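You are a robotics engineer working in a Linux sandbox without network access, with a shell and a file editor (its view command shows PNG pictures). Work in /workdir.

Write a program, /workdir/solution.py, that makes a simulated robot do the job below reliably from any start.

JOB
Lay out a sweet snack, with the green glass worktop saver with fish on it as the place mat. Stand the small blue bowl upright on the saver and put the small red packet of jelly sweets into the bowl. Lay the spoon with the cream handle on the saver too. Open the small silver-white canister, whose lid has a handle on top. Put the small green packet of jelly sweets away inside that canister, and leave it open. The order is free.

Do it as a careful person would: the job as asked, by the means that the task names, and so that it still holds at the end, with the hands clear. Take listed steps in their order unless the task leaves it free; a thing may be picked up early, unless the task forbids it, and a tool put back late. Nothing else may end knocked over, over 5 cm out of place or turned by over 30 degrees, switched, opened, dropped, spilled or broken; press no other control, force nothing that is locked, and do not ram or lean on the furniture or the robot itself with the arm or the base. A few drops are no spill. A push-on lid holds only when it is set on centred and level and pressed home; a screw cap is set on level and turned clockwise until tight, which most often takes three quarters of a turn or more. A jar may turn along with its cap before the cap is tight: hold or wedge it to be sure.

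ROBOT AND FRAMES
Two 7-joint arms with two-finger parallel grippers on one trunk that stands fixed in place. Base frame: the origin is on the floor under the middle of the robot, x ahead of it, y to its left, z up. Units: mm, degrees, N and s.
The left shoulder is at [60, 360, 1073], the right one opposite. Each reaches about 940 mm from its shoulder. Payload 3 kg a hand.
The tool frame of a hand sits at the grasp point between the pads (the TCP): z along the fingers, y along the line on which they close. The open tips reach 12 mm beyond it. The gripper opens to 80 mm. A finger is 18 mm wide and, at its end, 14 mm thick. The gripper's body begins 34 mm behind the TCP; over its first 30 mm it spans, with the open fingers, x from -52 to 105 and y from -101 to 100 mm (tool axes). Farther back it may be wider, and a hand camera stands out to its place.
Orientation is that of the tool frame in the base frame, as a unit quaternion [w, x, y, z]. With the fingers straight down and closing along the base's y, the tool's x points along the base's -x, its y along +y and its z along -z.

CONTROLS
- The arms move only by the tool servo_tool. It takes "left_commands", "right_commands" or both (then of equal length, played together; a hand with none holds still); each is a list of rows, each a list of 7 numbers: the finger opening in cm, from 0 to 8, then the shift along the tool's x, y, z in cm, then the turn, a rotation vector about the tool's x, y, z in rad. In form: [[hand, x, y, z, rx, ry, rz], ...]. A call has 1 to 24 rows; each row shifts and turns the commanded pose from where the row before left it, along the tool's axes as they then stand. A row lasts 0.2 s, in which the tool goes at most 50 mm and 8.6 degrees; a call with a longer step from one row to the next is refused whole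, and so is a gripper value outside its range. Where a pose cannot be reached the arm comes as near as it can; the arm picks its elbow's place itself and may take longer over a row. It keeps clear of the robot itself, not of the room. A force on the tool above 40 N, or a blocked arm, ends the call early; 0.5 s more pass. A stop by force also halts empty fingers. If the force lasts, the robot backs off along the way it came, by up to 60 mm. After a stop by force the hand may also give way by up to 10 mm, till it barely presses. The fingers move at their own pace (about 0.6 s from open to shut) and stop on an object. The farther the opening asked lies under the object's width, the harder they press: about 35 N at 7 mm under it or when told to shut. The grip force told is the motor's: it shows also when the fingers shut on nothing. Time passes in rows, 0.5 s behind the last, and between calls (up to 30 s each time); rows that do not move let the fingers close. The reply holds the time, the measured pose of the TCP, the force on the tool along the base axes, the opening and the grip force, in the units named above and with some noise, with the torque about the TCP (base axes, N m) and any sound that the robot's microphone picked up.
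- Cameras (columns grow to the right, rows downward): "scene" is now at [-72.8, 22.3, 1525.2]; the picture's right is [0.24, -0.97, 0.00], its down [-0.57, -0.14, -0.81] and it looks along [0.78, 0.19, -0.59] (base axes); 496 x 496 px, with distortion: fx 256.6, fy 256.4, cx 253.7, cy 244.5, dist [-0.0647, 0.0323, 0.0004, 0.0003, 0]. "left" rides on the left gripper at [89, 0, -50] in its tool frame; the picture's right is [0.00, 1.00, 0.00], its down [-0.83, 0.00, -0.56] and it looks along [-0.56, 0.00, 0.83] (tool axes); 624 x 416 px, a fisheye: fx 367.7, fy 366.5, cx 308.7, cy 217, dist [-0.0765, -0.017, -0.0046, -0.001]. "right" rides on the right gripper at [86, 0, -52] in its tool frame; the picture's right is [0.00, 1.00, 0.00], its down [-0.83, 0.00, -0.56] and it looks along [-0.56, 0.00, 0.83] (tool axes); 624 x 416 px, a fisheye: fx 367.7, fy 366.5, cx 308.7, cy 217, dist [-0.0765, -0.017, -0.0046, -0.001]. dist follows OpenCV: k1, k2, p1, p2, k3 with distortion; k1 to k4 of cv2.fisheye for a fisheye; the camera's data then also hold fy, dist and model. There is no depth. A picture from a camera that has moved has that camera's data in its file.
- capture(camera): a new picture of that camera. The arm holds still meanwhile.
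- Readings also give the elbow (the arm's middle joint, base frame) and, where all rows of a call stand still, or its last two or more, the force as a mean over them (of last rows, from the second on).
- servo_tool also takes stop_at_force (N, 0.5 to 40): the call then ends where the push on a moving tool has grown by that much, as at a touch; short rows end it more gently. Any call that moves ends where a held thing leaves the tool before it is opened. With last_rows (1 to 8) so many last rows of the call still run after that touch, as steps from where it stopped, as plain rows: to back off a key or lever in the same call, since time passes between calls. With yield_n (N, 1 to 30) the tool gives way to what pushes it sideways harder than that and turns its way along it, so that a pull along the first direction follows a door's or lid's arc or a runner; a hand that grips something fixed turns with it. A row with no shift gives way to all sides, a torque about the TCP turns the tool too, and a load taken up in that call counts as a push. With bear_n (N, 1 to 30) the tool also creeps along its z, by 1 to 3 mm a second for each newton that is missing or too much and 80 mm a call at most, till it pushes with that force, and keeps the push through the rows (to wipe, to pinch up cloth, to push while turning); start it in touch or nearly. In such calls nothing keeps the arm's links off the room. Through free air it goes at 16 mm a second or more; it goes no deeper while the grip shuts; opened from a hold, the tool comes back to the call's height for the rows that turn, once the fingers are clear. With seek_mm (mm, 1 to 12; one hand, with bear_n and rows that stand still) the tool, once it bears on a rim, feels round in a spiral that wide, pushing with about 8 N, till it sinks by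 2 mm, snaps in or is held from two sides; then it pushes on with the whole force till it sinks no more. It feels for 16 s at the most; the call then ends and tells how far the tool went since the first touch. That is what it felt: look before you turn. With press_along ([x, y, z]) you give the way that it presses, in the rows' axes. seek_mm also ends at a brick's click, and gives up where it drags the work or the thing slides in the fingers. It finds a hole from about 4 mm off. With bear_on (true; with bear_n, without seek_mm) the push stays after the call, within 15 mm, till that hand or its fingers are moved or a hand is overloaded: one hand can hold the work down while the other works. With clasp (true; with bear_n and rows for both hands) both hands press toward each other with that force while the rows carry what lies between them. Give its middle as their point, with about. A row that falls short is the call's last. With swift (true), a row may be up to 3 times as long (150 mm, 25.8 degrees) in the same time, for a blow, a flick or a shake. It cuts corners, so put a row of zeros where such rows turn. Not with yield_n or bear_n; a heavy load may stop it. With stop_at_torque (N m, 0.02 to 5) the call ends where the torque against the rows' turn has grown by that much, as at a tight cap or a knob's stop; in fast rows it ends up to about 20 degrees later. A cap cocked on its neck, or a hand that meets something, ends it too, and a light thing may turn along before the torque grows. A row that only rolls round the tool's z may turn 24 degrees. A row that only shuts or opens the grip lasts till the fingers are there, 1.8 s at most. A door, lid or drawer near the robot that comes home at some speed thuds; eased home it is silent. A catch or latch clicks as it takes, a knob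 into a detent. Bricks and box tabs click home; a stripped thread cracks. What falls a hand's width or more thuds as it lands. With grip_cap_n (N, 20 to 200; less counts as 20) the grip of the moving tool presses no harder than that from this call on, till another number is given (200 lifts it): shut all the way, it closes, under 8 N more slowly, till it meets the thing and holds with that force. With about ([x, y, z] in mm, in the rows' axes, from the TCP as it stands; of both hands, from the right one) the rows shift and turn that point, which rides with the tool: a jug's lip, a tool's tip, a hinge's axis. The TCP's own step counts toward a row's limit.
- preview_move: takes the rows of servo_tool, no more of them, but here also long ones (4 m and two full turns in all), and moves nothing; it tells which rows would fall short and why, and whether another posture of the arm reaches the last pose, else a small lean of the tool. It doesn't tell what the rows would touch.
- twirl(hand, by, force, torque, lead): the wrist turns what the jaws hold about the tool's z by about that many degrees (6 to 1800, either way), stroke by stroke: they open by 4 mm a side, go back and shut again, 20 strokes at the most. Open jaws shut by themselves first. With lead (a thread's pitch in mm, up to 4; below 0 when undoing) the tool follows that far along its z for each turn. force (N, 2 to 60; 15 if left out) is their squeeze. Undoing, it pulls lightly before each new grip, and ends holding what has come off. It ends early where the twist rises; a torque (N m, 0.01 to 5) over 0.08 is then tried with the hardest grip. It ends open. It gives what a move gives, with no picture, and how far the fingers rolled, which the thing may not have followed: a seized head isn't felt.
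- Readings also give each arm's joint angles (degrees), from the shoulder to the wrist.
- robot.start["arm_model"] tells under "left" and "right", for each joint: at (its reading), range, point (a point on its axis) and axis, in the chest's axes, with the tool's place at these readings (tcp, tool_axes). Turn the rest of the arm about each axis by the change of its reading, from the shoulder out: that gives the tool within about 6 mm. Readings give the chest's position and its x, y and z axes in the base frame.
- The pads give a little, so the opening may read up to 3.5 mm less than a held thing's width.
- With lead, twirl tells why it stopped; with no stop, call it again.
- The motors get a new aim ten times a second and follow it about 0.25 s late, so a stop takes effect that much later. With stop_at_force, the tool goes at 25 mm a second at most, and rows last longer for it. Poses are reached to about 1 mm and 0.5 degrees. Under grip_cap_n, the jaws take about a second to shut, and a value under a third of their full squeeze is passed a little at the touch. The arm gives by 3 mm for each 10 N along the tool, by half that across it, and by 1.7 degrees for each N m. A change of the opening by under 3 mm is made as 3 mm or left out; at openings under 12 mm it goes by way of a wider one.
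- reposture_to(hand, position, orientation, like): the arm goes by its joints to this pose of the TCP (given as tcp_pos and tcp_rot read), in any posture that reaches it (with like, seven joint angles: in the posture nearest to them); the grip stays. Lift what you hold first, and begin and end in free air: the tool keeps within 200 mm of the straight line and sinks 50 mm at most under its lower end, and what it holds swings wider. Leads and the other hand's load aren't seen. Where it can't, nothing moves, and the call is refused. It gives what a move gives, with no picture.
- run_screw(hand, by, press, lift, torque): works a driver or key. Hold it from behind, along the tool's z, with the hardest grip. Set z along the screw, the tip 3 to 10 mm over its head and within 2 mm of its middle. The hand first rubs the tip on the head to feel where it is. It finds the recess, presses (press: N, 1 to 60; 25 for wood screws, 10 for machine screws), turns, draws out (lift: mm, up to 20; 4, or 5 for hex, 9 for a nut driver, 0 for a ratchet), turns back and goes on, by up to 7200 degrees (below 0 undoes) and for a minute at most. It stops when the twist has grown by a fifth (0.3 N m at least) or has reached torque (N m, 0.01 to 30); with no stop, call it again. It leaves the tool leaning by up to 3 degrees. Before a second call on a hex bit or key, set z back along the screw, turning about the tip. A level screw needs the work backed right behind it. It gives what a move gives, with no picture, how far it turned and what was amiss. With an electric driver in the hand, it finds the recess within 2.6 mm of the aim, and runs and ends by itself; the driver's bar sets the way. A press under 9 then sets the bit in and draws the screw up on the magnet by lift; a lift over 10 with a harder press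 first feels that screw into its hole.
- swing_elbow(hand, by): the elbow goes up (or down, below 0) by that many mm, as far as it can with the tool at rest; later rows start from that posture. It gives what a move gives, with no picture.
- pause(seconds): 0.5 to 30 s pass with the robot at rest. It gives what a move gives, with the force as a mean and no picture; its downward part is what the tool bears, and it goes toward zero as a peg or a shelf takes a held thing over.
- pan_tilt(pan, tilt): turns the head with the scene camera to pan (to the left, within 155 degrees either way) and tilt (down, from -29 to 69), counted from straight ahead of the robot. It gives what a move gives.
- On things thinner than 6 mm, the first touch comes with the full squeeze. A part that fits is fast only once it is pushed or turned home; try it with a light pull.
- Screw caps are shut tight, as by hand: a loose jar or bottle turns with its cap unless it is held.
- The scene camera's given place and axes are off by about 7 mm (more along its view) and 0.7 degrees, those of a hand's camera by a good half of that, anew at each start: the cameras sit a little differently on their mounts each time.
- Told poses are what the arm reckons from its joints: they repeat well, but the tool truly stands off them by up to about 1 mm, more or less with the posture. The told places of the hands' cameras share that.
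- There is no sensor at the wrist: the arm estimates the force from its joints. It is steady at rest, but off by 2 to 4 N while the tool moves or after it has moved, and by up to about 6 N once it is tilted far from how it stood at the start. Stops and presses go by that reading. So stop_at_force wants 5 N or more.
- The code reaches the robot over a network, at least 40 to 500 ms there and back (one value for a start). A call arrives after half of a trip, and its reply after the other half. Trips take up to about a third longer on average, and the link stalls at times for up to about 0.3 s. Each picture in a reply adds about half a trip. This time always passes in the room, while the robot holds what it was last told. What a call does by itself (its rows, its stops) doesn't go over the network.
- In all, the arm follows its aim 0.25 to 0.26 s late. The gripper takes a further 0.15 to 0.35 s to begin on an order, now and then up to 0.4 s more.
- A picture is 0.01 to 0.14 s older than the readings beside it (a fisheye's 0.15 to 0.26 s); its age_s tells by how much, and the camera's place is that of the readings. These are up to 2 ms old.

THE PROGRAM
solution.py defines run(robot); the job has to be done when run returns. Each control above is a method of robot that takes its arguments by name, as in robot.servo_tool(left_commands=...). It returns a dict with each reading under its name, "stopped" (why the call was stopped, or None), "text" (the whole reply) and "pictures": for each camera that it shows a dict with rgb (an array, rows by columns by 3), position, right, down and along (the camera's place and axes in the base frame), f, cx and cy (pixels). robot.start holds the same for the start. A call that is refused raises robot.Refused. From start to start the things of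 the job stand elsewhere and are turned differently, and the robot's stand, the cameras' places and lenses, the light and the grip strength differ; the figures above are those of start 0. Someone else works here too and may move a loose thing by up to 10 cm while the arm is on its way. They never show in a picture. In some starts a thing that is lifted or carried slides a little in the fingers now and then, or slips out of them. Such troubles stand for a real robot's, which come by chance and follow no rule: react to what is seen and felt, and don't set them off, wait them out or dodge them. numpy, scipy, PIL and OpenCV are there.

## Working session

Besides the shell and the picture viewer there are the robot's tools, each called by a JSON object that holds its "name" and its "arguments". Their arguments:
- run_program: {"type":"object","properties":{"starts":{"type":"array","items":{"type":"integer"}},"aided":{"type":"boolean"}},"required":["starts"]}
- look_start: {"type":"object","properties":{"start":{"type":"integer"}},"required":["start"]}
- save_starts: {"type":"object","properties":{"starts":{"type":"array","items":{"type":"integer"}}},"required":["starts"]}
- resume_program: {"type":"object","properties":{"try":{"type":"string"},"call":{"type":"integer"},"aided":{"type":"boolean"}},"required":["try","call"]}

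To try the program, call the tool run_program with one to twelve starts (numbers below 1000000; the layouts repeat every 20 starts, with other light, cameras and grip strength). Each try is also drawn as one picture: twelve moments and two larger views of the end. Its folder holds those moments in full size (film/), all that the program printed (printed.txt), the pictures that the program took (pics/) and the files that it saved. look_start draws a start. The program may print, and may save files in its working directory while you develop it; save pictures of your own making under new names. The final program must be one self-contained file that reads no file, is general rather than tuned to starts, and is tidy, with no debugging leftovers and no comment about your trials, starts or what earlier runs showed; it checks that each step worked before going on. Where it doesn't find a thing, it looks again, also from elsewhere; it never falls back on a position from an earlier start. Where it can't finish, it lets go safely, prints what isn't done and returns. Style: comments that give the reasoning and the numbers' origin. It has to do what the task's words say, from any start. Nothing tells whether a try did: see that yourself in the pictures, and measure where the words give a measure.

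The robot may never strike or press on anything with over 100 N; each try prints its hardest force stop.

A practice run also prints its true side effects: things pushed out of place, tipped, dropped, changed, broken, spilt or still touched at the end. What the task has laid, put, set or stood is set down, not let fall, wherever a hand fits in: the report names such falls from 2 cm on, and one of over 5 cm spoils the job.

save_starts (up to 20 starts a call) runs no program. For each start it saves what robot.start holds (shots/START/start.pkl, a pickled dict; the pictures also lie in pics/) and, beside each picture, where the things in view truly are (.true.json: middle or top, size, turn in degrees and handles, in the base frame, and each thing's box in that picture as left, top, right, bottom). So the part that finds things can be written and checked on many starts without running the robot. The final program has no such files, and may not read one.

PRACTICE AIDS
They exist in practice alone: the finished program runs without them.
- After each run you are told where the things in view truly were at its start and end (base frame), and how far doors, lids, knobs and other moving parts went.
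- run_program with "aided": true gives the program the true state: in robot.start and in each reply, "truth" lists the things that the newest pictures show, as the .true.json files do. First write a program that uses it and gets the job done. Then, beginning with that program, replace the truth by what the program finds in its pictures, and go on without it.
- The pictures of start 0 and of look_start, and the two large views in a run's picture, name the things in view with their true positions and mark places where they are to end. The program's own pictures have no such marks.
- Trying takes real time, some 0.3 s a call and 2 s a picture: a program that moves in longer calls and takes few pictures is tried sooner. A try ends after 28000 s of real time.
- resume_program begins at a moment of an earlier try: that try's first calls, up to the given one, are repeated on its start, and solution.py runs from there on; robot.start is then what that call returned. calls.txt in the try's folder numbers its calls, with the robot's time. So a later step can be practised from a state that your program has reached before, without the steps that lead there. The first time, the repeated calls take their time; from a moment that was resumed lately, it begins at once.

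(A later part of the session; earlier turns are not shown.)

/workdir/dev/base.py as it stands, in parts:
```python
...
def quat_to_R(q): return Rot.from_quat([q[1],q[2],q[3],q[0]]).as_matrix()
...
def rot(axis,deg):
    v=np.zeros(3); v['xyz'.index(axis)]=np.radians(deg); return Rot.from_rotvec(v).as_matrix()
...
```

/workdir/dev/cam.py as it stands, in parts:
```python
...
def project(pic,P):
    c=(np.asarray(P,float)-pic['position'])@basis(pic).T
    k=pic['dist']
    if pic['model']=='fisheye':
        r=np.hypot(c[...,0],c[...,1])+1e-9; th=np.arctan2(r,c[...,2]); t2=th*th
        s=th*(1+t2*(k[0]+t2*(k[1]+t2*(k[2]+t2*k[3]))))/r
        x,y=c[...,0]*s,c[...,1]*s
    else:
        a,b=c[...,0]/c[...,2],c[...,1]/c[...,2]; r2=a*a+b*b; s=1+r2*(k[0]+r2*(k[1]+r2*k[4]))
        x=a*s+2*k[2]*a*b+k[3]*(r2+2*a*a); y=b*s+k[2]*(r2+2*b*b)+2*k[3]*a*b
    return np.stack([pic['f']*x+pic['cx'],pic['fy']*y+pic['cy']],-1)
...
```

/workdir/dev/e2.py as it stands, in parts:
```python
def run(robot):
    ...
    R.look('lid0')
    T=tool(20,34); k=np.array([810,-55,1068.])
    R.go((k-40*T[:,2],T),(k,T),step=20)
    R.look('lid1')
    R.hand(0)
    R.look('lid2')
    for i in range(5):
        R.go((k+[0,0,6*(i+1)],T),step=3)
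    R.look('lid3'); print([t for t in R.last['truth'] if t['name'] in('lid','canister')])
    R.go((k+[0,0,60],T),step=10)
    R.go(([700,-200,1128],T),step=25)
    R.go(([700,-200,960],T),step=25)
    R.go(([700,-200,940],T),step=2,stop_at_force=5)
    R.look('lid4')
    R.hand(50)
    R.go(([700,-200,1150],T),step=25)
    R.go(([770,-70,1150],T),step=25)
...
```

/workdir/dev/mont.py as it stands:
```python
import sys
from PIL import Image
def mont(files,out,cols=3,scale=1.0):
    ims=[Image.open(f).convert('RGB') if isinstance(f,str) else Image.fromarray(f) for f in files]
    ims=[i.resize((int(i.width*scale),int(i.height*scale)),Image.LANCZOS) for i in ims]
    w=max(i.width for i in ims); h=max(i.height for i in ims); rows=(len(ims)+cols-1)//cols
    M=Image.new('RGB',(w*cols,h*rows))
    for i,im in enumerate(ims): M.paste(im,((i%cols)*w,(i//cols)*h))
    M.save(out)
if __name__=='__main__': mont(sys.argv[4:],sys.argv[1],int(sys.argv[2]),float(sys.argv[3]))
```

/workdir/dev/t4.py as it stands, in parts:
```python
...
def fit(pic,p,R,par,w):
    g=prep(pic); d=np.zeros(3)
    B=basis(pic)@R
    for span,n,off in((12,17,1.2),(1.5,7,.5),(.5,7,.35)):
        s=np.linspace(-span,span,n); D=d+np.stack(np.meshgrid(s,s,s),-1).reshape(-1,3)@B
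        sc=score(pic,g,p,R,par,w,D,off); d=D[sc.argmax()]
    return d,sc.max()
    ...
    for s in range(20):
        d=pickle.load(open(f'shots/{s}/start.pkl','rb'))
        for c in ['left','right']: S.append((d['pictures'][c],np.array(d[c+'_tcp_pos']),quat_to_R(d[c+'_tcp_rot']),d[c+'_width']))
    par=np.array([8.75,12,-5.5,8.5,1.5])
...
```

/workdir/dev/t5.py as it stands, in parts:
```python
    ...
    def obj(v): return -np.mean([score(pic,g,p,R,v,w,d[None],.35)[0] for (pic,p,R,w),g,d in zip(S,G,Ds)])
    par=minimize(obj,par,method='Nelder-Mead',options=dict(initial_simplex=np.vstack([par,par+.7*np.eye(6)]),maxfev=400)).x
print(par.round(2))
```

View /workdir/v/a.png

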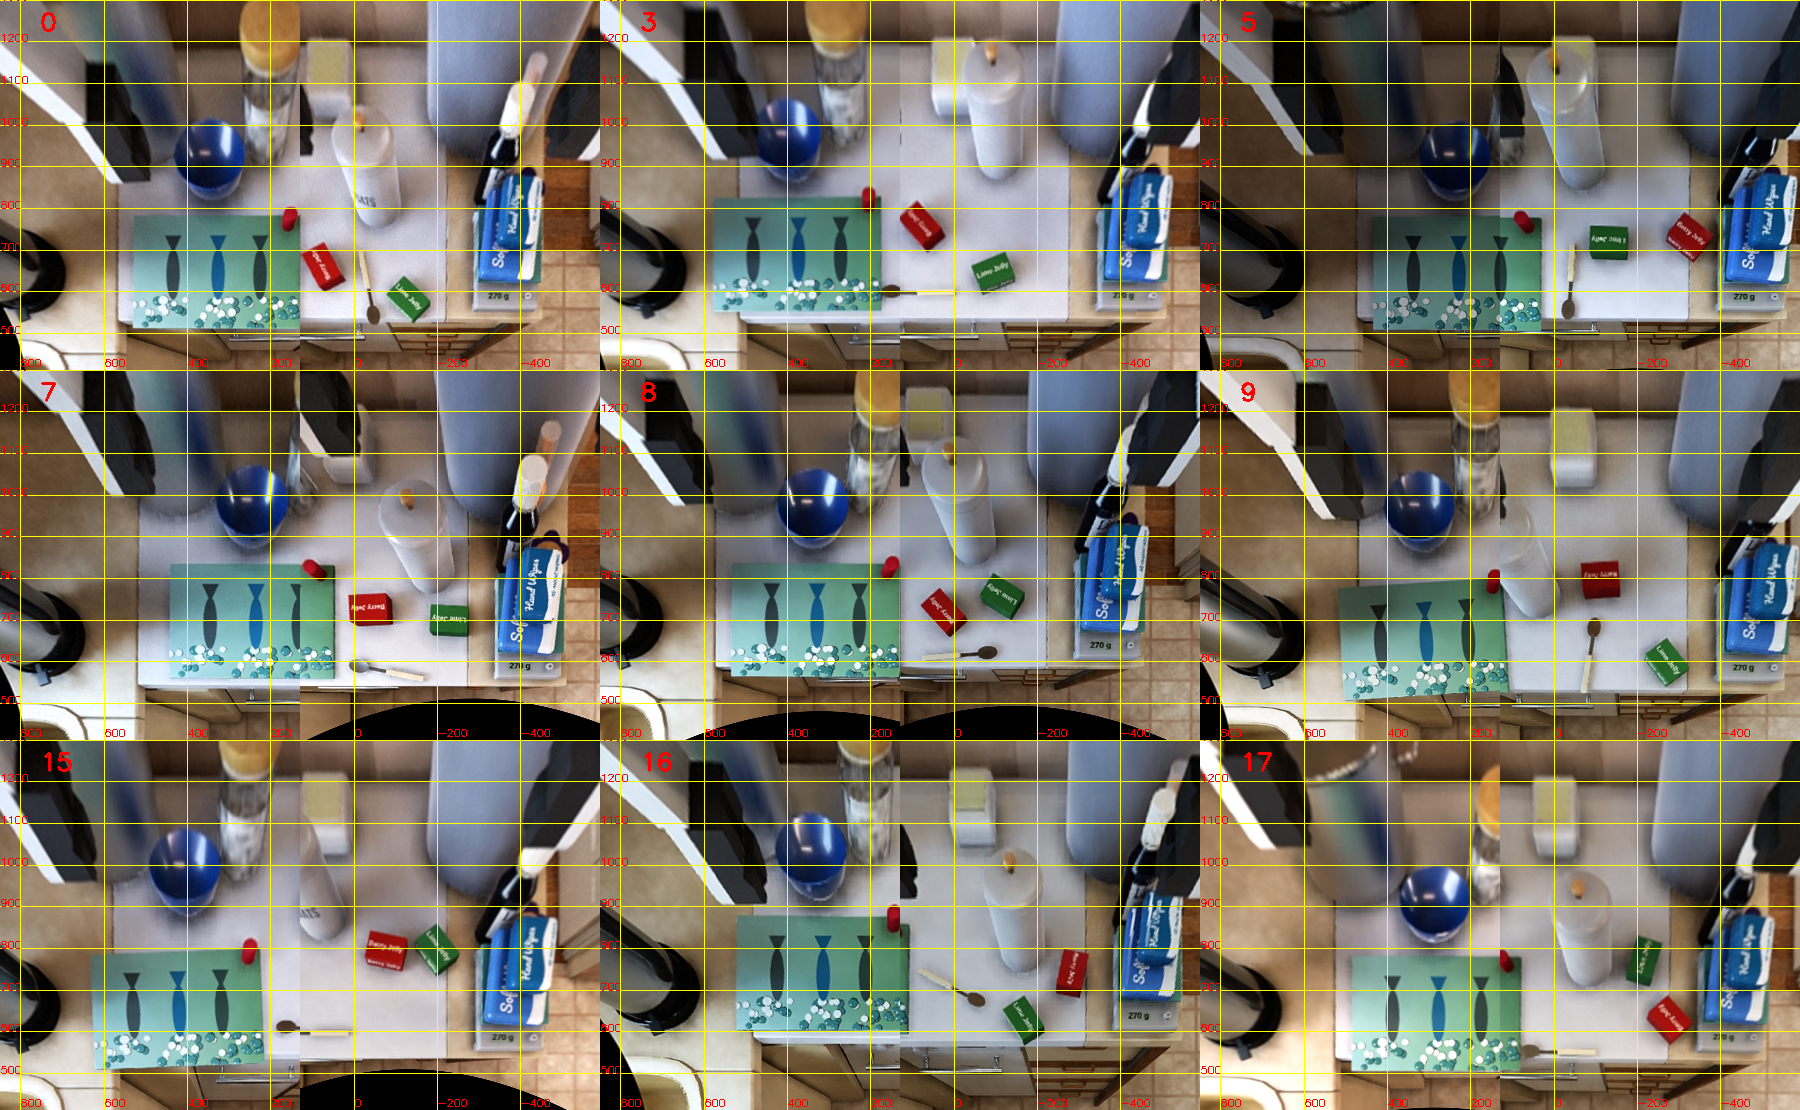

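```bash
cd /workdir; cat > dev/t7.py <<'EOF'
import pickle,sys,json; sys.path.insert(0,'dev')
from cam import *; from base import *
from collections import defaultdict
import t4
def truth(s):
    th={}
    for k in (s%20,s%20+20):
      for c in ['scene','left','right']:
        for t in json.load(open(f'shots/{k}/pics/000_{c}.true.json'))['things']:
            if 'size' in t: th[(t['name'],tuple(t['centre']))]=t
    return list(th.values())
st=defaultdict(list)
for s in range(40):
    d=pickle.load(open(f'shots/{s}/start.pkl','rb'))
    for c in ['left','right']:
        pic=dict(d['pictures'][c]); R=quat_to_R(d[c+'_tcp_rot'])
        D,_=t4.fit(pic,np.array(d[c+'_tcp_pos']),R,[9.3,9.7,-4.6,9.3,1.5],80); pic['position']=pic['position']+R@D
        im=cv2.GaussianBlur(pic['rgb'].astype(np.float32),(0,0),0.8)
        lg=np.log(im+8)
        f=np.dstack([lg[...,1],lg[...,0]-lg[...,1],lg[...,2]-lg[...,1]])
        def samp(P):
            uv=project(pic,np.array(P,float).reshape(-1,3)); ok=(uv[:,0]>30)&(uv[:,0]<590)&(uv[:,1]>3)&(uv[:,1]<285)
            uv=uv[ok].round().astype(int); return f[uv[:,1],uv[:,0]]
        g=np.array([[x,y,910] for x in range(600,900,10) for y in range(-210,100,10)]); w=samp(g)
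        w=np.median(w[(abs(w[:,1])<.2)&(abs(w[:,2])<.2)],0); st['white_abs'].append(w[None])
        for t in truth(s):
            C=np.array(t['centre']); Rz=rot('z',t['yaw'])
            def put(n,pts):
                v=samp(C+np.array(pts,float)@Rz.T)
                if len(v): st[n].append(v-w); return v
            if t['name']=='jelly packet':
                v=samp(C+np.array([[x,y,15] for x in range(-35,36,10) for y in(-22,22)])@Rz.T)
                if len(v): st['red' if np.median(v[:,1])>.2 else 'green'].append(v-w)
            if t['name']=='dessert spoon':
                put('handle',[[x,0,4] for x in range(-75,-15,8)]); put('neck',[[x,0,0] for x in range(10,35,8)]); put('scoop',[[x,y,0] for x in range(55,80,8) for y in (-5,5)])
            if t['name']=='glass worktop saver':
                put('saverR',[[x,y,3] for x in range(-30,80,20) for y in (-180,-160,-60)]); put('saverL',[[x,y,3] for x in range(-30,120,20) for y in (60,160,180)])
            if t['name']=='canister': put('knob',[[0,0,93]]); put('lid',[[35,0,75],[0,35,75],[-35,0,75],[0,-35,75]])
            if t['name']=='cereal bowl': put('bowl',[[x,y,28] for x in range(-40,41,20) for y in range(-40,41,20)])
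        if s%20 in (0,8,11,12,15): st['beige'].append(samp([[x,-250,910] for x in range(610,750,10)])-w)
        st['top'].append(samp(g)-w)
for k,v in st.items():
    v=np.vstack(v); print(f'{k:10s}',len(v),' | '.join(' '.join(f'{x:5.2f}' for x in np.percentile(v[:,i],[2,10,50,90,98])) for i in range(3)))
EOF
python3 dev/t7.py
```

```text
white_abs  80  4.85  5.04  5.18  5.32  5.38 | -0.04 -0.03  0.02  0.07  0.10 | -0.04 -0.02  0.04  0.07  0.08
saverR     1428 -0.51 -0.40 -0.26 -0.11 -0.03 | -0.50 -0.48 -0.44 -0.39 -0.36 | -0.37 -0.34 -0.28 -0.15 -0.11
saverL     1264 -0.78 -0.57 -0.27 -0.02  0.07 | -0.40 -0.37 -0.31 -0.25 -0.22 | -0.20 -0.17 -0.08 -0.01  0.02
red        1078 -2.50 -2.29 -2.04 -1.52 -0.86 |  0.59  1.23  1.87  2.02  2.10 | -0.34 -0.28 -0.17  0.02  0.09
handle     633 -0.01  0.05  0.15  0.26  0.36 | -0.02  0.02  0.04  0.06  0.07 | -0.23 -0.21 -0.17 -0.13 -0.08
neck       320 -1.27 -1.12 -0.74 -0.15  0.11 | -0.01  0.02  0.10  0.20  0.24 | -0.30 -0.24 -0.11 -0.02  0.00
scoop      640 -1.34 -1.20 -0.95 -0.62 -0.42 |  0.01  0.10  0.19  0.28  0.35 | -0.47 -0.37 -0.26 -0.11  0.00
green      1096 -1.19 -0.94 -0.69 -0.47 -0.18 | -0.91 -0.88 -0.82 -0.49 -0.03 | -0.98 -0.90 -0.81 -0.50 -0.07
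beige      216 -2.03 -0.68 -0.14 -0.03  0.03 |  0.04  0.08  0.11  0.28  1.84 | -0.38 -0.28 -0.20 -0.15 -0.13
top        66117 -2.09 -0.72 -0.03  0.15  0.25 | -0.81 -0.08 -0.00  0.09  1.82 | -0.75 -0.18 -0.00  0.03  0.07
bowl       260 -2.35 -2.21 -1.85 -1.15 -0.38 | -0.83 -0.57 -0.34 -0.11  0.07 |  0.04  0.38  0.61  0.83  0.97
knob       6 -0.48 -0.48 -0.37 -0.30 -0.27 |  0.25  0.27  0.30  0.34  0.35 | -0.50 -0.48 -0.44 -0.40 -0.39
lid        32 -0.34 -0.26 -0.15  0.06  0.18 | -0.05 -0.01  0.02  0.07  0.18 | -0.21 -0.07 -0.01  0.02  0.04
```

```bash
mkdir -p /workdir/src && cd /workdir && cat > src/a_head.py <<'EOF'
"""Lay out a snack on the worktop saver and put the spare packet away in the canister.

Things are found in the hand cameras by fitting their known shapes to their colours.  A small
planner picks the hand, the grasp and the way from a model of the arm's reach and of the hand's
outline.  Every step is judged from a new picture and done again if it did not work.
Units are mm and degrees, in the base frame.
"""
from itertools import product

import cv2
import numpy as np
from scipy.ndimage import map_coordinates
from scipy.optimize import minimize
from scipy.spatial.transform import Rotation

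# ---------------------------------------------------------------- the things, as measured

TOP = 910.0                          # height of the worktop
SAVER = (270.0, 400.0, 6.0)
PACKET = (85.0, 60.0, 30.0)
SPOON = (181.0, 32.0, 9.0)           # x runs toward the scoop
HANDLE = (88.0, 13.0, 9.0)           # the spoon's cream half
BOWL = (150.0, 150.0, 56.0)
BOWL_FLARE = 21.0                    # lean of the bowl's wall at the rim
CANISTER = (106.0, 106.0, 135.0)
RIM = TOP + CANISTER[2]
LID = (112.0, 112.0, 26.0)           # without its knob
LID_SKIRT = 14.0                     # so far it reaches down over the canister
KNOB = (22.0, 22.0, 12.0)
KNOB_RISE = 38.0                     # middle of the knob over the lid's lower edge
BOTTLE_TOP = (32.0, 32.0, 30.0)
JAR = (100.0, 100.0, 150.0)          # the glass jar with the wooden lid


# ---------------------------------------------------------------- geometry

def turn(axis, degrees):
    """Rotation matrix about x (0), y (1) or z (2); for an array of angles, one for each."""
    angle = np.radians(np.asarray(degrees, float))
    i, j = (axis + 1) % 3, (axis + 2) % 3
    m = np.zeros(angle.shape + (3, 3))
    m[..., axis, axis] = 1
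    m[..., i, i] = m[..., j, j] = np.cos(angle)
    m[..., j, i] = np.sin(angle)
    m[..., i, j] = -np.sin(angle)
    return m


def heading(vector):
    return np.degrees(np.arctan2(vector[..., 1], vector[..., 0]))


def wrap(degrees):
    return (degrees + 180) % 360 - 180


DOWN = np.diag([1.0, -1.0, -1.0])


def tool_axes(pose):
    """A pose is (x, y, z, yaw, tilt, roll).  Yaw is where the hand's camera side faces, tilt
    swings the fingers toward that side, and roll swings them along the line they close on."""
    return turn(2, pose[..., 3]) @ turn(1, -pose[..., 4]) @ turn(0, pose[..., 5]) @ DOWN


def shifted(pose, up=0.0, back=0.0):
    """The pose raised, and drawn back along the fingers."""
    out = np.array(pose, float)
    out[..., :3] -= back * tool_axes(out)[..., 2]
    out[..., 2] += up
    return out


class Solid:
    """A box, or a cylinder about its own z."""
    CUBE = np.array(list(product((-1.0, 1.0), repeat=3)))
    DRUM = np.array([(np.cos(a), np.sin(a), z) for z in (-1, 1) for a in np.arange(24) * np.pi / 12])

    def __init__(self, centre, size, axes=np.eye(3), rounded=False):
        self.centre = np.array(centre, float)
        self.size = np.array(size, float)
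        self.axes = axes
        self.rounded = rounded

    @classmethod
    def standing(cls, x, y, foot, size, yaw=0.0, rounded=False):
        return cls((x, y, foot + size[2] / 2), size, turn(2, yaw), rounded)

    @classmethod
    def between(cls, low, high):
        return cls(np.add(low, high) / 2, np.abs(np.subtract(high, low)))

    @property
    def yaw(self):
        return heading(self.axes[:, 0])

    @property
    def foot(self):
        return self.corners()[:, 2].min()

    @property
    def top(self):
        return self.corners()[:, 2].max()

    def corners(self):
        return self.centre + ((self.DRUM if self.rounded else self.CUBE) * self.size / 2) @ self.axes.T

    def skin(self, spacing=16.0):
        """Points all over the surface."""
        ticks = [np.linspace(-1, 1, int(np.ceil(s / spacing)) + 1) for s in self.size]
        unit = np.array([p for p in product(*ticks) if np.abs(p).max() == 1])
        if self.rounded:
            flat = unit[:, :2]
            flat *= np.abs(flat).max(1, keepdims=True) / (np.linalg.norm(flat, axis=1, keepdims=True) + 1e-9)
        return self.centre + (unit * self.size / 2) @ self.axes.T

    def distance(self, points):
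        """Signed distance of points from the surface."""
        local = np.abs((points - self.centre) @ self.axes)
        x, y, z = np.moveaxis(local, -1, 0)
        a, b, c = self.size / 2
        gaps = (np.hypot(x, y) - a, z - c) if self.rounded else (x - a, y - b, z - c)
        return np.sqrt(sum(np.maximum(g, 0) ** 2 for g in gaps)) + np.minimum(np.maximum.reduce(gaps), 0)

    def inset(self, points):
        """How far the outermost of these points lies inside the outline, seen from above."""
        flat = Solid(self.centre, (*self.size[:2], 1e4), self.axes, self.rounded)
        return -flat.distance(points).max(-1)

    def out_of(self, pose):
        """This solid, given in the tool frame, with the tool at that pose."""
        axes = tool_axes(pose)
        return Solid(pose[:3] + axes @ self.centre, self.size, axes @ self.axes, self.rounded)

    def into(self, pose):
        axes = tool_axes(pose).T
        return Solid(axes @ (self.centre - pose[:3]), self.size, axes @ self.axes, self.rounded)


def finger_parts(opening):
    """Pad, bend and root of both fingers in the tool frame: they thicken outward to 26 mm."""
    spans = ((0, 15, 12, -6), (7, 22, -6, -14), (13, 26, -14, -34))
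    return [Solid.between((-10, side * (opening / 2 + inner), front), (10, side * (opening / 2 + outer), back))
            for side in (-1, 1) for inner, outer, front, back in spans]


# The rest of the hand in the tool frame: shell, the small box on its back, camera with its stalk.
SHELL = Solid.between((-21, -101, -34), (21, 101, -114))
HAND_PARTS = (SHELL, Solid.between((-53, -20, -46), (-21, 20, -86)), Solid.between((21, -18, -50), (108, 18, -88)))


def fixtures(corner):
    """What stands round the white worktop, measured from its near right corner."""
    x, y = corner
    return {
        "worktop": Solid.between((x, y - 260, 0), (x + 620, y + 1400, TOP)),
        "scale": Solid.between((x + 18, y - 220, TOP), (x + 275, y - 56, TOP + 72)),
        "wipes": Solid.between((x + 120, y - 180, TOP), (x + 265, y - 88, TOP + 103)),
        "bottles": Solid.between((x + 260, y - 160, TOP), (x + 385, y - 56, TOP + 180)),
        "crock": Solid.standing(x + 512, y - 83, TOP, (310, 310, 350), rounded=True),
        "kettle": Solid.standing(x + 117, y + 1014, TOP, (240, 240, 260), rounded=True),
        "cupboard": Solid.between((x + 280, y + 300, TOP + 440), (x + 620, y + 1400, TOP + 1200)),
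    }

EOF
cat > src/b_see.py <<'EOF'

# ---------------------------------------------------------------- seeing

def fisheye(picture, directions):
    """Pixels of a hand camera for directions in the base frame."""
    x, y, z = np.moveaxis(directions @ np.array([picture["right"], picture["down"], picture["along"]]).T, -1, 0)
    radius = np.hypot(x, y) + 1e-9
    angle = np.arctan2(radius, z)
    scale = angle * np.polyval([*picture["dist"][::-1], 1], angle * angle) / radius
    return np.stack([picture["f"] * scale * x + picture["cx"], picture["fy"] * scale * y + picture["cy"]], -1)


def mounting_error(picture, pose, opening):
    """Shift of a hand camera from its told place, in tool axes.

    The black pads are in every picture and their place is known, so the camera is shifted until
    their outline lies on the dark-to-light edges.  That ties it to the very point that grasps.
    """
    edges = (((9, 1.5, 9.7), (9, 9.6, 9.7), (0, 0, 1), 5),           # from, to, outward, samples
             ((9, 9.6, 9.7), (9, 9.6, -4.4), (0, 1, 0), 8),
             ((9, 9.6, -4.4), (-9, 8.8, -5.1), (0, 1, 0), 8),
             ((-9, 8.8, -5.1), (-9, 1.5, -5.1), (-1, 0, 0), 5))
    points = np.vstack([np.linspace(a, b, n + 2)[1:-1] for a, b, _, n in edges]) + (0, opening / 2, 0)
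    outward = np.vstack([np.tile(out, (n, 1)) for _, _, out, n in edges])
    points, outward = (np.vstack([v, v * (1, -1, 1)]) for v in (points, outward))
    axes = tool_axes(pose)
    light = np.log(picture["rgb"].mean(2) + 20)

    def light_at(spots, shifts):
        uv = fisheye(picture, pose[:3] + (spots - shifts[:, None]) @ axes.T - picture["position"])
        return map_coordinates(light, [uv[..., 1], uv[..., 0]], order=1, mode="nearest")

    best = np.zeros(3)
    for span, count, across in ((12, 17, 1.2), (1.5, 7, 0.5), (0.5, 7, 0.35)):
        shifts = best + np.array(list(product(np.linspace(-span, span, count), repeat=3)))
        step = light_at(points + across * outward, shifts) - light_at(points - across * outward, shifts)
        best = shifts[np.clip(step, -1, 1).mean(1).argmax()]
    return best


def ramp(values, zero, one):
    return np.clip((values - zero) / (one - zero), 0, 1)


class View:
    """A hand picture redrawn as if its camera looked straight down, so that edges are straight.

    Colours are logarithms taken against the white worktop, which cancels brightness and cast:
    light is log G, red is log R/G and blue is log B/G.
    """
    FOCAL, HALF = 300.0, 500          # pixels: about the lens's own sharpness, out to 59 degrees

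    def __init__(self, picture, pose, opening, shift):
        self.eye = picture["position"] + tool_axes(pose) @ shift
        rgb = cv2.GaussianBlur(picture["rgb"].astype(np.float32), (0, 0), 0.7)
        rows, cols = np.indices(rgb.shape[:2])
        clear = (np.hypot(cols - picture["cx"], rows - picture["cy"]) < 0.9 * picture["f"]).astype(np.uint8)
        for part in finger_parts(opening) + [SHELL]:
            uv = fisheye(picture, part.out_of(pose).corners() - self.eye)
            hull = cv2.convexHull(uv.round().astype(np.int32))
            if part is SHELL:         # its edge bows down and out of the picture in the middle
                edge = np.linspace((22, -101, -34), (22, 101, -34), 15) @ tool_axes(pose).T + pose[:3]
                uv = fisheye(picture, edge - self.eye)
                hull = np.vstack([uv, uv[[-1, 0]] + (0, 999)]).round().astype(np.int32)
            cv2.fillPoly(clear, [hull], 0)
        clear = cv2.erode(clear, np.ones((7, 7), np.uint8), borderValue=0)

        # The mapping is smooth, so every eighth pixel of it is enough.
        ticks = self.HALF - (np.arange(self.HALF // 4) * 8 + 3.5)
        ahead, left = np.meshgrid(ticks, ticks, indexing="ij")
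        coarse = fisheye(picture, np.dstack([ahead, left, np.full_like(ahead, -self.FOCAL)]))
        source = cv2.resize(coarse.astype(np.float32), None, fx=8, fy=8)
        seen = cv2.remap(clear, source, None, cv2.INTER_NEAREST)
        col, row, width, height = cv2.boundingRect(seen)
        crop = np.s_[row:row + height, col:col + width]
        self.nadir = self.HALF - np.array([col, row])
        self.valid = seen[crop] > 0
        r, g, b = cv2.split(np.log(cv2.remap(rgb, source[crop], None, cv2.INTER_LINEAR) + 8))
        colour = np.dstack([g, r - g, b - g])
        grey = colour[self.valid & (np.abs(r - g) < 0.14) & (np.abs(b - g) < 0.12) & (g > 4.3)][::7]
        white = np.median(grey, axis=0) if len(grey) > 200 else (5.18, 0.02, 0.04)     # else the usual white
        self.light, self.red, self.blue = cv2.split(colour - np.float32(white))

    def pixels(self, points):
        offset = points - self.eye
        return self.nadir - offset[:, 1::-1] * self.FOCAL / np.maximum(-offset[:, 2:], 5)

    def place(self, pixel, height):
        return self.eye[:2] + (self.nadir - pixel)[::-1] * (self.eye[2] - height) / self.FOCAL

    def outline(self, solid, rim=0):
        """Window of the view round a solid, the share of each pixel it covers, its whole area."""
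        hull = cv2.convexHull(self.pixels(solid.corners()).astype(np.float32))[:, 0]
        bounds = self.valid.shape[::-1]
        low = np.clip(hull.min(0).astype(int) - 1 - rim, 0, np.subtract(bounds, 1))
        high = np.clip(hull.max(0).astype(int) + 3 + rim, low + 1, bounds)
        mask = np.zeros((high - low)[::-1], np.uint8)
        cv2.fillConvexPoly(mask, ((hull - low) * 16).round().astype(np.int32), 255, cv2.LINE_AA, 4)
        return np.s_[low[1]:high[1], low[0]:high[0]], mask * np.float32(1 / 255), cv2.contourArea(hull)

    def hide(self, solid):
        """Leave out of account what this solid covers."""
        window, mask, _ = self.outline(solid, 3)
        self.valid[window] &= cv2.dilate(mask, np.ones((5, 5), np.uint8)) == 0

    def mean(self, values, solid):
        """Mean of the values over what shows of a solid, and the share of it that shows."""
        window, mask, area = self.outline(solid)
        mask *= self.valid[window]
        return float((values[window] * mask).sum() / (mask.sum() + 1e-6)), float(mask.sum() / (area + 1e-6))

    def fit(self, evidence, shape, start, steps):
        """Move shape(values) until it covers the most evidence and the least else.

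        Gives the solid and its merit: the evidence within it less that in a band around it.
        """
        gain = (2 * evidence - 1) * self.valid

        def cost(values):
            window, mask, _ = self.outline(shape(*values))
            return -float((gain[window] * mask).sum())

        simplex = np.vstack([start, start + np.diag(steps)])
        options = {"initial_simplex": simplex, "xatol": 0.3, "fatol": 1e9, "maxfev": 160}
        solid = shape(*minimize(cost, start, method="Nelder-Mead", options=options).x)
        window, mask, _ = self.outline(solid, 8)
        band = (cv2.dilate(mask, np.ones((15, 15), np.uint8)) - cv2.dilate(mask, np.ones((3, 3), np.uint8)))
        band *= self.valid[window]
        return solid, self.mean(evidence, solid)[0] - float((evidence[window] * band).sum() / (band.sum() + 1e-6))

    def find(self, evidence, shapes, allowed, least_merit, least_shown=0.6):
        """Best fit of one of the shapes (functions of x, y, yaw) to a blob of evidence, or None."""
        blobs = cv2.morphologyEx(((evidence > 0.5) & self.valid).astype(np.uint8), cv2.MORPH_CLOSE, np.ones((3, 3)))
        contours = cv2.findContours(blobs, cv2.RETR_EXTERNAL, cv2.CHAIN_APPROX_SIMPLE)[0]
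        best, best_merit = None, least_merit
        for contour, shape in product([c for c in contours if len(c) > 5], shapes):
            middle, (wide, high), angle = cv2.minAreaRect(contour)
            sample = shape(0, 0, 0)
            x, y = self.place(np.array(middle), sample.centre[2])
            yaw = 90 - angle if wide > high else -angle           # of the blob's long side
            yaw += 90 * (sample.size[1] > sample.size[0])
            ratio = cv2.contourArea(contour) / self.outline(shape(x, y, yaw))[2]
            if not (0.55 * least_shown < ratio < 1.9 and allowed(x, y)):
                continue
            step = sample.size[:2].min() / 8 + 1
            if sample.rounded:
                fits = [self.fit(evidence, lambda x, y: shape(x, y, 0), np.array([x, y]), (step, step))]
            else:       # seen aslant, a box's blob may be longest across the box
                turns = (0, 60, 120) if sample.size[2] > 20 else (0,)
                fits = [self.fit(evidence, shape, np.array([x, y, yaw + t]), (step, step, 10)) for t in turns]
            for solid, merit in fits:
                if merit > best_merit and self.mean(evidence, solid)[1] >= least_shown:
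                    best, best_merit = solid, merit
        return best

    # Each limit below lies about midway between a thing's colour and that of what lies around it.

    def reddish(self):
        return ramp(self.red, 0.6, 1.1)

    def greenish(self):
        """The packet's leaf green: the saver's green has far more blue in it."""
        return ramp(self.red, -0.2, -0.45) * ramp(self.blue, -0.36, -0.56)

    def sea_green(self):
        return ramp(self.red, -0.08, -0.2) * ramp(self.blue, -0.62, -0.48) * ramp(self.light, -1.8, -1.4)

    def bluish(self):
        """The bowl's inside, which is nearly black at the bottom."""
        return np.maximum(ramp(self.blue - self.red, 0.3, 0.6) * ramp(self.blue, 0.12, 0.3),
                          ramp(self.light, -1.3, -1.7) * ramp(self.blue - self.red, -0.1, 0.1))

    def wooden(self):
        return (ramp(self.red - self.blue, 0.3, 0.6) * ramp(self.red, 0.1, 0.2) * ramp(self.red, 0.9, 0.7)
                * ramp(self.blue, -0.15, -0.3))

    def cream(self):
        """Yellowish without being brown or green, and no darker than the surroundings."""
        around = cv2.medianBlur(np.clip(self.light * 60 + 180, 0, 255).astype(np.uint8), 45) / np.float32(60) - 3
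        return (ramp(-self.blue - self.red, 0.03, 0.09) * ramp(self.blue, -0.04, -0.1)
                * ramp(self.red, -0.14, -0.04) * ramp(self.light - around, -0.12, 0.04))

    def dark(self):
        return ramp(self.light, -0.4, -0.8)


def boxes(size, foot):
    return lambda x, y, yaw: Solid.standing(x, y, foot, size, yaw)


def drums(size, foot):
    return lambda x, y, yaw: Solid.standing(x, y, foot, size, rounded=True)


def find_corner(view):
    """Near right corner of the white worktop: white inside, the floor before it, beige beside it."""
    xs, ys = np.arange(400, 900, 2.0), np.arange(-520, 100, 2.0)
    grid = np.dstack([*np.meshgrid(xs, ys, indexing="ij"), np.full((len(xs), len(ys)), TOP)])
    uv = view.pixels(grid.reshape(-1, 3)).reshape(len(xs), len(ys), 2).astype(np.float32)
    white = ramp(np.abs(view.red - view.blue), 0.24, 0.12) * ramp(view.light, -0.9, -0.6)
    total = cv2.integral(cv2.remap((2 * white - 1) * view.valid, uv, None, cv2.INTER_NEAREST))
    i, j = np.ogrid[20:len(xs) - 100, 20:len(ys) - 100]

    def mean(i0, i1, j0, j1):
        area = (i1 - i0) * (j1 - j0)
        return (total[i + i1, j + j1] - total[i + i0, j + j1] - total[i + i1, j + j0] + total[i + i0, j + j0]) / area

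    front = mean(0, 15, 0, 100) - mean(-15, 0, 0, 100)
    seam = mean(0, 100, 0, 15) - mean(0, 100, -15, 0)
    row, col = np.unravel_index((front + seam).argmax(), front.shape)
    if min(front[row, col], seam[row, col]) < 0.9:        # of 2 for a flawless edge
        return None
    return np.array([xs[row + 20], ys[col + 20]]) - 1


def spoon_part(spoon, at, size):
    return Solid(spoon.centre + at * spoon.axes[:, 0], size, spoon.axes)


def find_spoon(view, feet, allowed):
    """The cream handle gives the line; the steel, darker than any ground here, gives the way."""
    handle = view.find(view.cream(), [boxes(HANDLE, foot) for foot in feet], allowed, 0.5, 0.75)
    if handle is None:
        return None
    steel = ramp(view.light, -0.15, -0.6) * ramp(view.red, -0.15, -0.05) * ramp(view.red, 0.7, 0.5)
    options = []
    for yaw in (handle.yaw, handle.yaw + 180):
        axes = turn(2, yaw)
        spoon = Solid(handle.centre + (SPOON[0] - HANDLE[0]) / 2 * axes[:, 0], SPOON, axes)
        neck, scoop = spoon_part(spoon, 18, (36, 5, 1)), spoon_part(spoon, 66, (30, 18, 1))
        options.append((view.mean(steel, neck)[0] + view.mean(steel, scoop)[0] / 2, spoon))
    merit, spoon = max(options, key=lambda option: option[0])
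    return spoon if merit > 0.3 else None

EOF
cat > dev/tp.py <<'EOF'
import pickle,sys,json,time; sys.path.insert(0,'dev')
exec(open('src/a_head.py').read()+open('src/b_see.py').read())
from mont import mont
from collections import defaultdict
def truth(s):
    th={}
    for k in (s%20,s%20+20):
      for c in ['scene','left','right']:
        for t in json.load(open(f'shots/{k}/pics/000_{c}.true.json'))['things']:
            if 'size' in t: th[(t['name'],tuple(t['centre']))]=t
    return list(th.values())
def pose_of(d,c):
    w,x,y,z=d[c+'_tcp_rot']; e=Rotation.from_matrix(Rotation.from_quat([x,y,z,w]).as_matrix()@DOWN).as_euler('ZYX',degrees=True)
    return np.r_[d[c+'_tcp_pos'],e[0],-e[1],e[2]]
if __name__=='__main__':
  err=defaultdict(list); T=defaultdict(float)
  for s in range(40):
    d=pickle.load(open(f'shots/{s}/start.pkl','rb')); tr=truth(s); line=f'{s:2d}'
    for c in ['left','right']:
        pic=d['pictures'][c]; pose=pose_of(d,c)
        t=time.time(); sh=mounting_error(pic,pose,80); T['cal']+=time.time()-t
        t=time.time(); v=View(pic,pose,80,sh); T['view']+=time.time()-t
        ok=lambda x,y: 480<x<1050 and -350<y<620
        pk=[boxes(z,TOP) for z in (PACKET,(85,30,60),(60,30,85))]
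        F={'saver':(lambda: v.find(v.sea_green(),[boxes(SAVER,TOP)],ok,.5),'glass worktop saver'),
           'spoon':(lambda: find_spoon(v,[TOP],ok),'dessert spoon'),
           'knob':(lambda: v.find(v.wooden(),[drums((21,21,6),1066)],ok,.5),'canister'),
           'bowl':(lambda: v.find(v.bluish(),[drums((148,148,1),965)],ok,.5),'cereal bowl'),
           'red':(lambda: v.find(v.reddish(),pk,ok,.6),'jelly packet'),
           'green':(lambda: v.find(v.greenish(),pk,ok,.6),'jelly packet'),
           'cap':(lambda: v.find(v.reddish(),[drums(BOTTLE_TOP,916)],ok,.6),'bottle top')}
        line+=' |'
        for k,(f,name) in F.items():
            t=time.time(); r=f(); T[k]+=time.time()-t
            if r is None: line+=f' {k[0]}{k[-1]}  - '; continue
            cs=[t for t in tr if t['name']==name]
            if not cs: line+=f' {k[0]}{k[-1]}  ? '; continue
            t=min(cs,key=lambda t:np.linalg.norm(r.centre[:2]-t['centre'][:2])); e=r.centre[:2]-t['centre'][:2]
            ey=0 if r.rounded else (wrap(r.yaw-t['yaw']) if k=='spoon' else wrap(2*(r.yaw-t['yaw']))/2)
            err[k].append([*e,ey]); line+=f' {k[0]}{k[-1]}{np.linalg.norm(e):3.0f}'+('!' if abs(ey)>5 or (k in('red','green') and r.size[2]!=30) else ' ')
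        t=time.time(); co=find_corner(v); T['corner']+=time.time()-t
        line+=' '+(str(co.astype(int)) if co is not None else '-').ljust(11)
    print(line)
  for k,e in err.items(): e=np.array(e); print(k,len(e),np.median(e,0).round(1),np.percentile(abs(e),90,axis=0).round(1))
  print({k:round(v/80,3) for k,v in T.items()})
EOF
python3 dev/tp.py
```

```text
 0 | sr  4  sn  4  kb115  bl  9  rd  4! gn  -  cp  5  [ 529 -225] | sr  6  sn  2  kb321  bl  4  rd  2  gn 16! cp  1  [ 553 -439]
 1 | sr  2  sn  5  kb416  bl  1  rd  7! gn 10! cp  ?  [ 533 -325] | sr  3  sn  6  kb  1  bl  8  rd  2  gn 18! cp  ?  [ 531 -319]
 2 | sr  6  sn  4  kb  6  bl 11  rd 13! gn  8  cp  8  -           | sr  9  sn  7  kb357  bl 19  rd  7  gn  4! cp 10  [ 525 -321]
 3 | sr  5  sn  3  kb495  bl 13  rd  3! gn  -  cp  ?  [ 529 -279] | sr  4  sn  5  kb  7  bl 19  rd  6! gn  8! cp  ?  [ 529 -277]
 4 | sr  3  sn  6  kb  -  bl  9  rd  3! gn  5! cp  7  [ 529 -325] | sr  7  sn  2  kb  5  bl  -  rd 14! gn  6! cp  9  [ 527 -327]
 5 | sr  1  sn  1  kb223  bl  4  rd  7  gn  1! cp  ?  [ 531 -323] | sr  2  sn  -  kb  -  bl  7  rd 12! gn 12! cp  ?  -          
 6 | sr  2  sn  1  kb  3  bl  1  rd  6! gn  -  cp  ?  -           | sr  5  sn295! kb  5  bl 16  rd 12! gn  5  cp  ?  [ 531 -275]
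 7 | sr  4  sn  -  kb159  bl  9  rd  5! gn  8! cp  6  -           | sr  0  sn  4  kb  3  bl 15  rd  4! gn  4  cp  6  [ 539 -271]
 8 | sr  0  sn  3  kb123  bl  5  rd  2  gn  2! cp  3  [ 579 -221] | sr  0  sn  4  kb  2  bl 13  rd  4  gn  4  cp  6  [ 583 -225]
 9 | sr  4  sn  -  kb251  bl 13  rd  5! gn  2! cp  ?  [ 529 -317] | sr  3  sn 95! kb235  bl  -  rd  7  gn  7! cp  ?  [ 529 -317]
10 | sr  4  sn  -  kb  -  bl 11  rd  6! gn  -  cp  ?  -           | sr  5  sn 96! kb339  bl 11  rd  8! gn  4! cp  ?  [ 529 -319]
11 | sr  1  sn  1  kb  3  bl  2  rd  1! gn  4! cp  ?  [ 537 -223] | sr  7  sn  3  kb  5  bl 13  rd 11! gn  3  cp  ?  [ 535 -223]
12 | sr  5  sn460! kb  -  bl  3  rd  2! gn  4! cp  ?  -           | sr  5  sn  3  kb  4  bl 10  rd  4  gn 17! cp  ?  [ 553 -439]
13 | sr  5  sn367! kb  6  bl  7  rd  8  gn  -  cp  7  -           | sr 10  sn  6  kb393  bl  -  rd  4! gn  3  cp  6  [ 527 -265]
14 | sr  0  sn  4  kb  3  bl  1  rd  -  gn  -  cp  2  -           | sr  2  sn  4  kb  1  bl  -  rd  4! gn  6! cp  2  -          
15 | sr  1  sn  -  kb239  bl  5  rd  3! gn  -  cp  1  [ 529 -223] | sr  -  sn  3  kb  -  bl 25  rd 12! gn 10! cp  4  [ 539 -223]
16 | sr  3  sn  6  kb  -  bl  8  rd  8! gn  -  cp  ?  [ 573 -311] | sr 17  sn 12  kb 15  bl  -  rd 14  gn 10! cp  ?  [ 565 -325]
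17 | sr  1  sn  2  kb  3  bl  1  rd  2! gn  -  cp  ?  [ 533 -265] | sr  3  sn  1  kb  6  bl 11  rd  5  gn  7  cp  ?  [ 527 -271]
18 | sr  5  sn  -  kb  -  bl  9  rd 18! gn  -  cp  ?  [ 531 -265] | sr 10  sn  -  kb  8  bl 19  rd  8  gn  5  cp  ?  [ 529 -269]
19 | sr  1  sn  2  kb  -  bl  4  rd  3! gn  2! cp  ?  -           | sr  7  sn 95! kb  5  bl 13  rd  6! gn  4! cp  ?  [ 531 -267]
20 | sr  1  sn  1  kb  -  bl  2  rd  9! gn  -  cp  2  [ 531 -221] | sr  3  sn  4  kb320  bl  -  rd  3  gn  4  cp  5  [ 529 -223]
21 | sr  5  sn  4  kb158  bl  8  rd  2! gn  4! cp  ?  -           | sr  2  sn  -  kb  -  bl  -  rd  5  gn  7  cp  ?  [ 527 -323]
22 | sr  4  sn  4  kb  -  bl  8  rd 14! gn 12  cp  9  [ 527 -321] | sr  2  sn  4  kb  -  bl 10  rd  3  gn  5! cp  5  [ 535 -323]
23 | sr  5  sn  -  kb189  bl  8  rd  5  gn  6  cp  ?  -           | sr  9  sn  2  kb  -  bl  -  rd  6  gn 12! cp  ?  [ 527 -273]
24 | sr  1  sn  3  kb  1  bl  4  rd  1! gn  2! cp  3  [ 537 -323] | sr  3  sn  1  kb  2  bl 14  rd  9! gn  5  cp  7  [ 537 -325]
25 | sr  4  sn144! kb  -  bl 13  rd  2! gn  -  cp  ?  [ 527 -317] | sr  4  sn  4! kb  -  bl  -  rd  1  gn  1  cp  ?  [ 529 -321]
26 | sr  2  sn  4  kb  2  bl  3  rd  4! gn 17! cp  ?  [ 537 -265] | sr  6  sn  2  kb  3  bl 13  rd  4  gn  4  cp  ?  [ 535 -271]
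27 | sr  3  sn  7  kb  -  bl  4  rd  4  gn 15  cp  3  -           | sr  8  sn  3  kb  2  bl  4  rd 10! gn  9! cp  4  [ 533 -267]
28 | sr  3  sn 79  kb  -  bl 10  rd  3  gn  -  cp  4  [ 579 -225] | sr  5  sn  1  kb343  bl  -  rd  3  gn  3  cp  2  [ 577 -225]
29 | sr  3  sn182! kb  -  bl  5  rd  2! gn  -  cp  ?  [ 525 -321] | sr  2  sn 93! kb230  bl  -  rd  3  gn  6! cp  ?  [ 529 -319]
30 | sr  5  sn  -  kb  8  bl  5  rd 12! gn  -  cp  ?  [ 535 -337] | sr  3  sn 93! kb  1  bl  4  rd  4! gn  0! cp  ?  [ 533 -321]
31 | sr  7  sn  8  kb  -  bl 10  rd  6  gn 10! cp  ?  [ 529 -227] | sr  2  sn208! kb  5  bl 13  rd 13! gn  4! cp  ?  [ 529 -223]
32 | sr  3  sn  6  kb  -  bl 11  rd  2  gn  7! cp  ?  -           | sr  7  sn  -  kb  9  bl 21  rd  9! gn  7! cp  ?  [ 553 -443]
33 | sr  1  sn  4  kb192  bl  2  rd 14! gn  -  cp  3  -           | sr  5  sn  4  kb  8  bl 23  rd  6! gn  6  cp 12  [ 529 -273]
34 | sr  4  sn  -  kb300  bl  8  rd 12! gn  5  cp  5  [ 529 -219] | sr  7  sn  2  kb  5  bl  9  rd  7! gn  2! cp  5  [ 531 -219]
35 | sr  4  sn  4  kb  -  bl  3  rd  8! gn  -  cp  2  [ 537 -225] | sr  2  sn  3  kb  -  bl  -  rd  3! gn  3! cp  4  [ 529 -223]
36 | sr  4  sn  3  kb  -  bl  5  rd  9  gn  -  cp  ?  -           | sr  9  sn  5  kb  9  bl  -  rd  9  gn 15! cp  ?  [ 571 -323]
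37 | sr  2  sn  2  kb  3  bl  4  rd  6  gn  5! cp  ?  [ 531 -269] | sr 11  sn  6  kb  9  bl 20  rd  6  gn 10! cp  ?  [ 527 -267]
38 | sr  6  sn  4  kb  -  bl 13  rd  4  gn  1  cp  ?  [ 535 -269] | sr  8  sn 91! kb107  bl 19  rd  3! gn  4  cp  ?  [ 537 -271]
39 | sr  3  sn 96! kb  -  bl  9  rd  -  gn  -  cp  ?  -           | sr  4  sn 90! kb  3  bl  -  rd  5! gn  2! cp  ?  [ 531 -269]
saver 79 [-1.6 -0.4  0. ] [6.5 4.9 0.6]
spoon 68 [-2.  -1.  -0.4] [ 95.2  17.8 175.3]
knob 55 [-4.8 -2.5  0. ] [320.1 155.8   0. ]
bowl 66 [-7.2 -2.9  0. ] [13.2 11.8  0. ]
red 78 [-3.5 -1.7  1. ] [11.  7. 10.]
cap 32 [-2.8 -1.8  0. ] [7.1 5.5 0. ]
green 61 [-3.6 -2.1  0.6] [11.1  5.6 10.5]
{'cal': 0.1, 'view': 0.038, 'saver': 0.02, 'spoon': 0.053, 'knob': 0.014, 'bowl': 0.014, 'red': 0.071, 'green': 0.072, 'cap': 0.006, 'corner': 0.009}
```

```bash
cd /workdir; cat > dev/tq.py <<'EOF'
exec(open('dev/tp.py').read().split("if __name__")[0])
out=[]
for s,c in [(9,'right'),(5,'right'),(0,'right'),(31,'right')]:
    d=pickle.load(open(f'shots/{s}/start.pkl','rb')); pic=d['pictures'][c]; pose=pose_of(d,c)
    v=View(pic,pose,80,mounting_error(pic,pose,80))
    g=v.light+5.18; rgb=np.clip(np.exp(np.dstack([g+v.red,g,g+v.blue]))-8,0,255).astype(np.uint8)
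    rgb[~v.valid]//=3
    e1=np.dstack([v.reddish(),v.greenish(),v.bluish()]); e2=np.dstack([v.wooden(),v.cream(),v.sea_green()])
    a=[rgb,(e1*255).astype(np.uint8),(e2*255).astype(np.uint8)]
    out+=[x[:500,200:820] for x in a]
mont(out,'v/a.png',3,0.8)
EOF
python3 dev/tq.py
```

```text
(no output)
```

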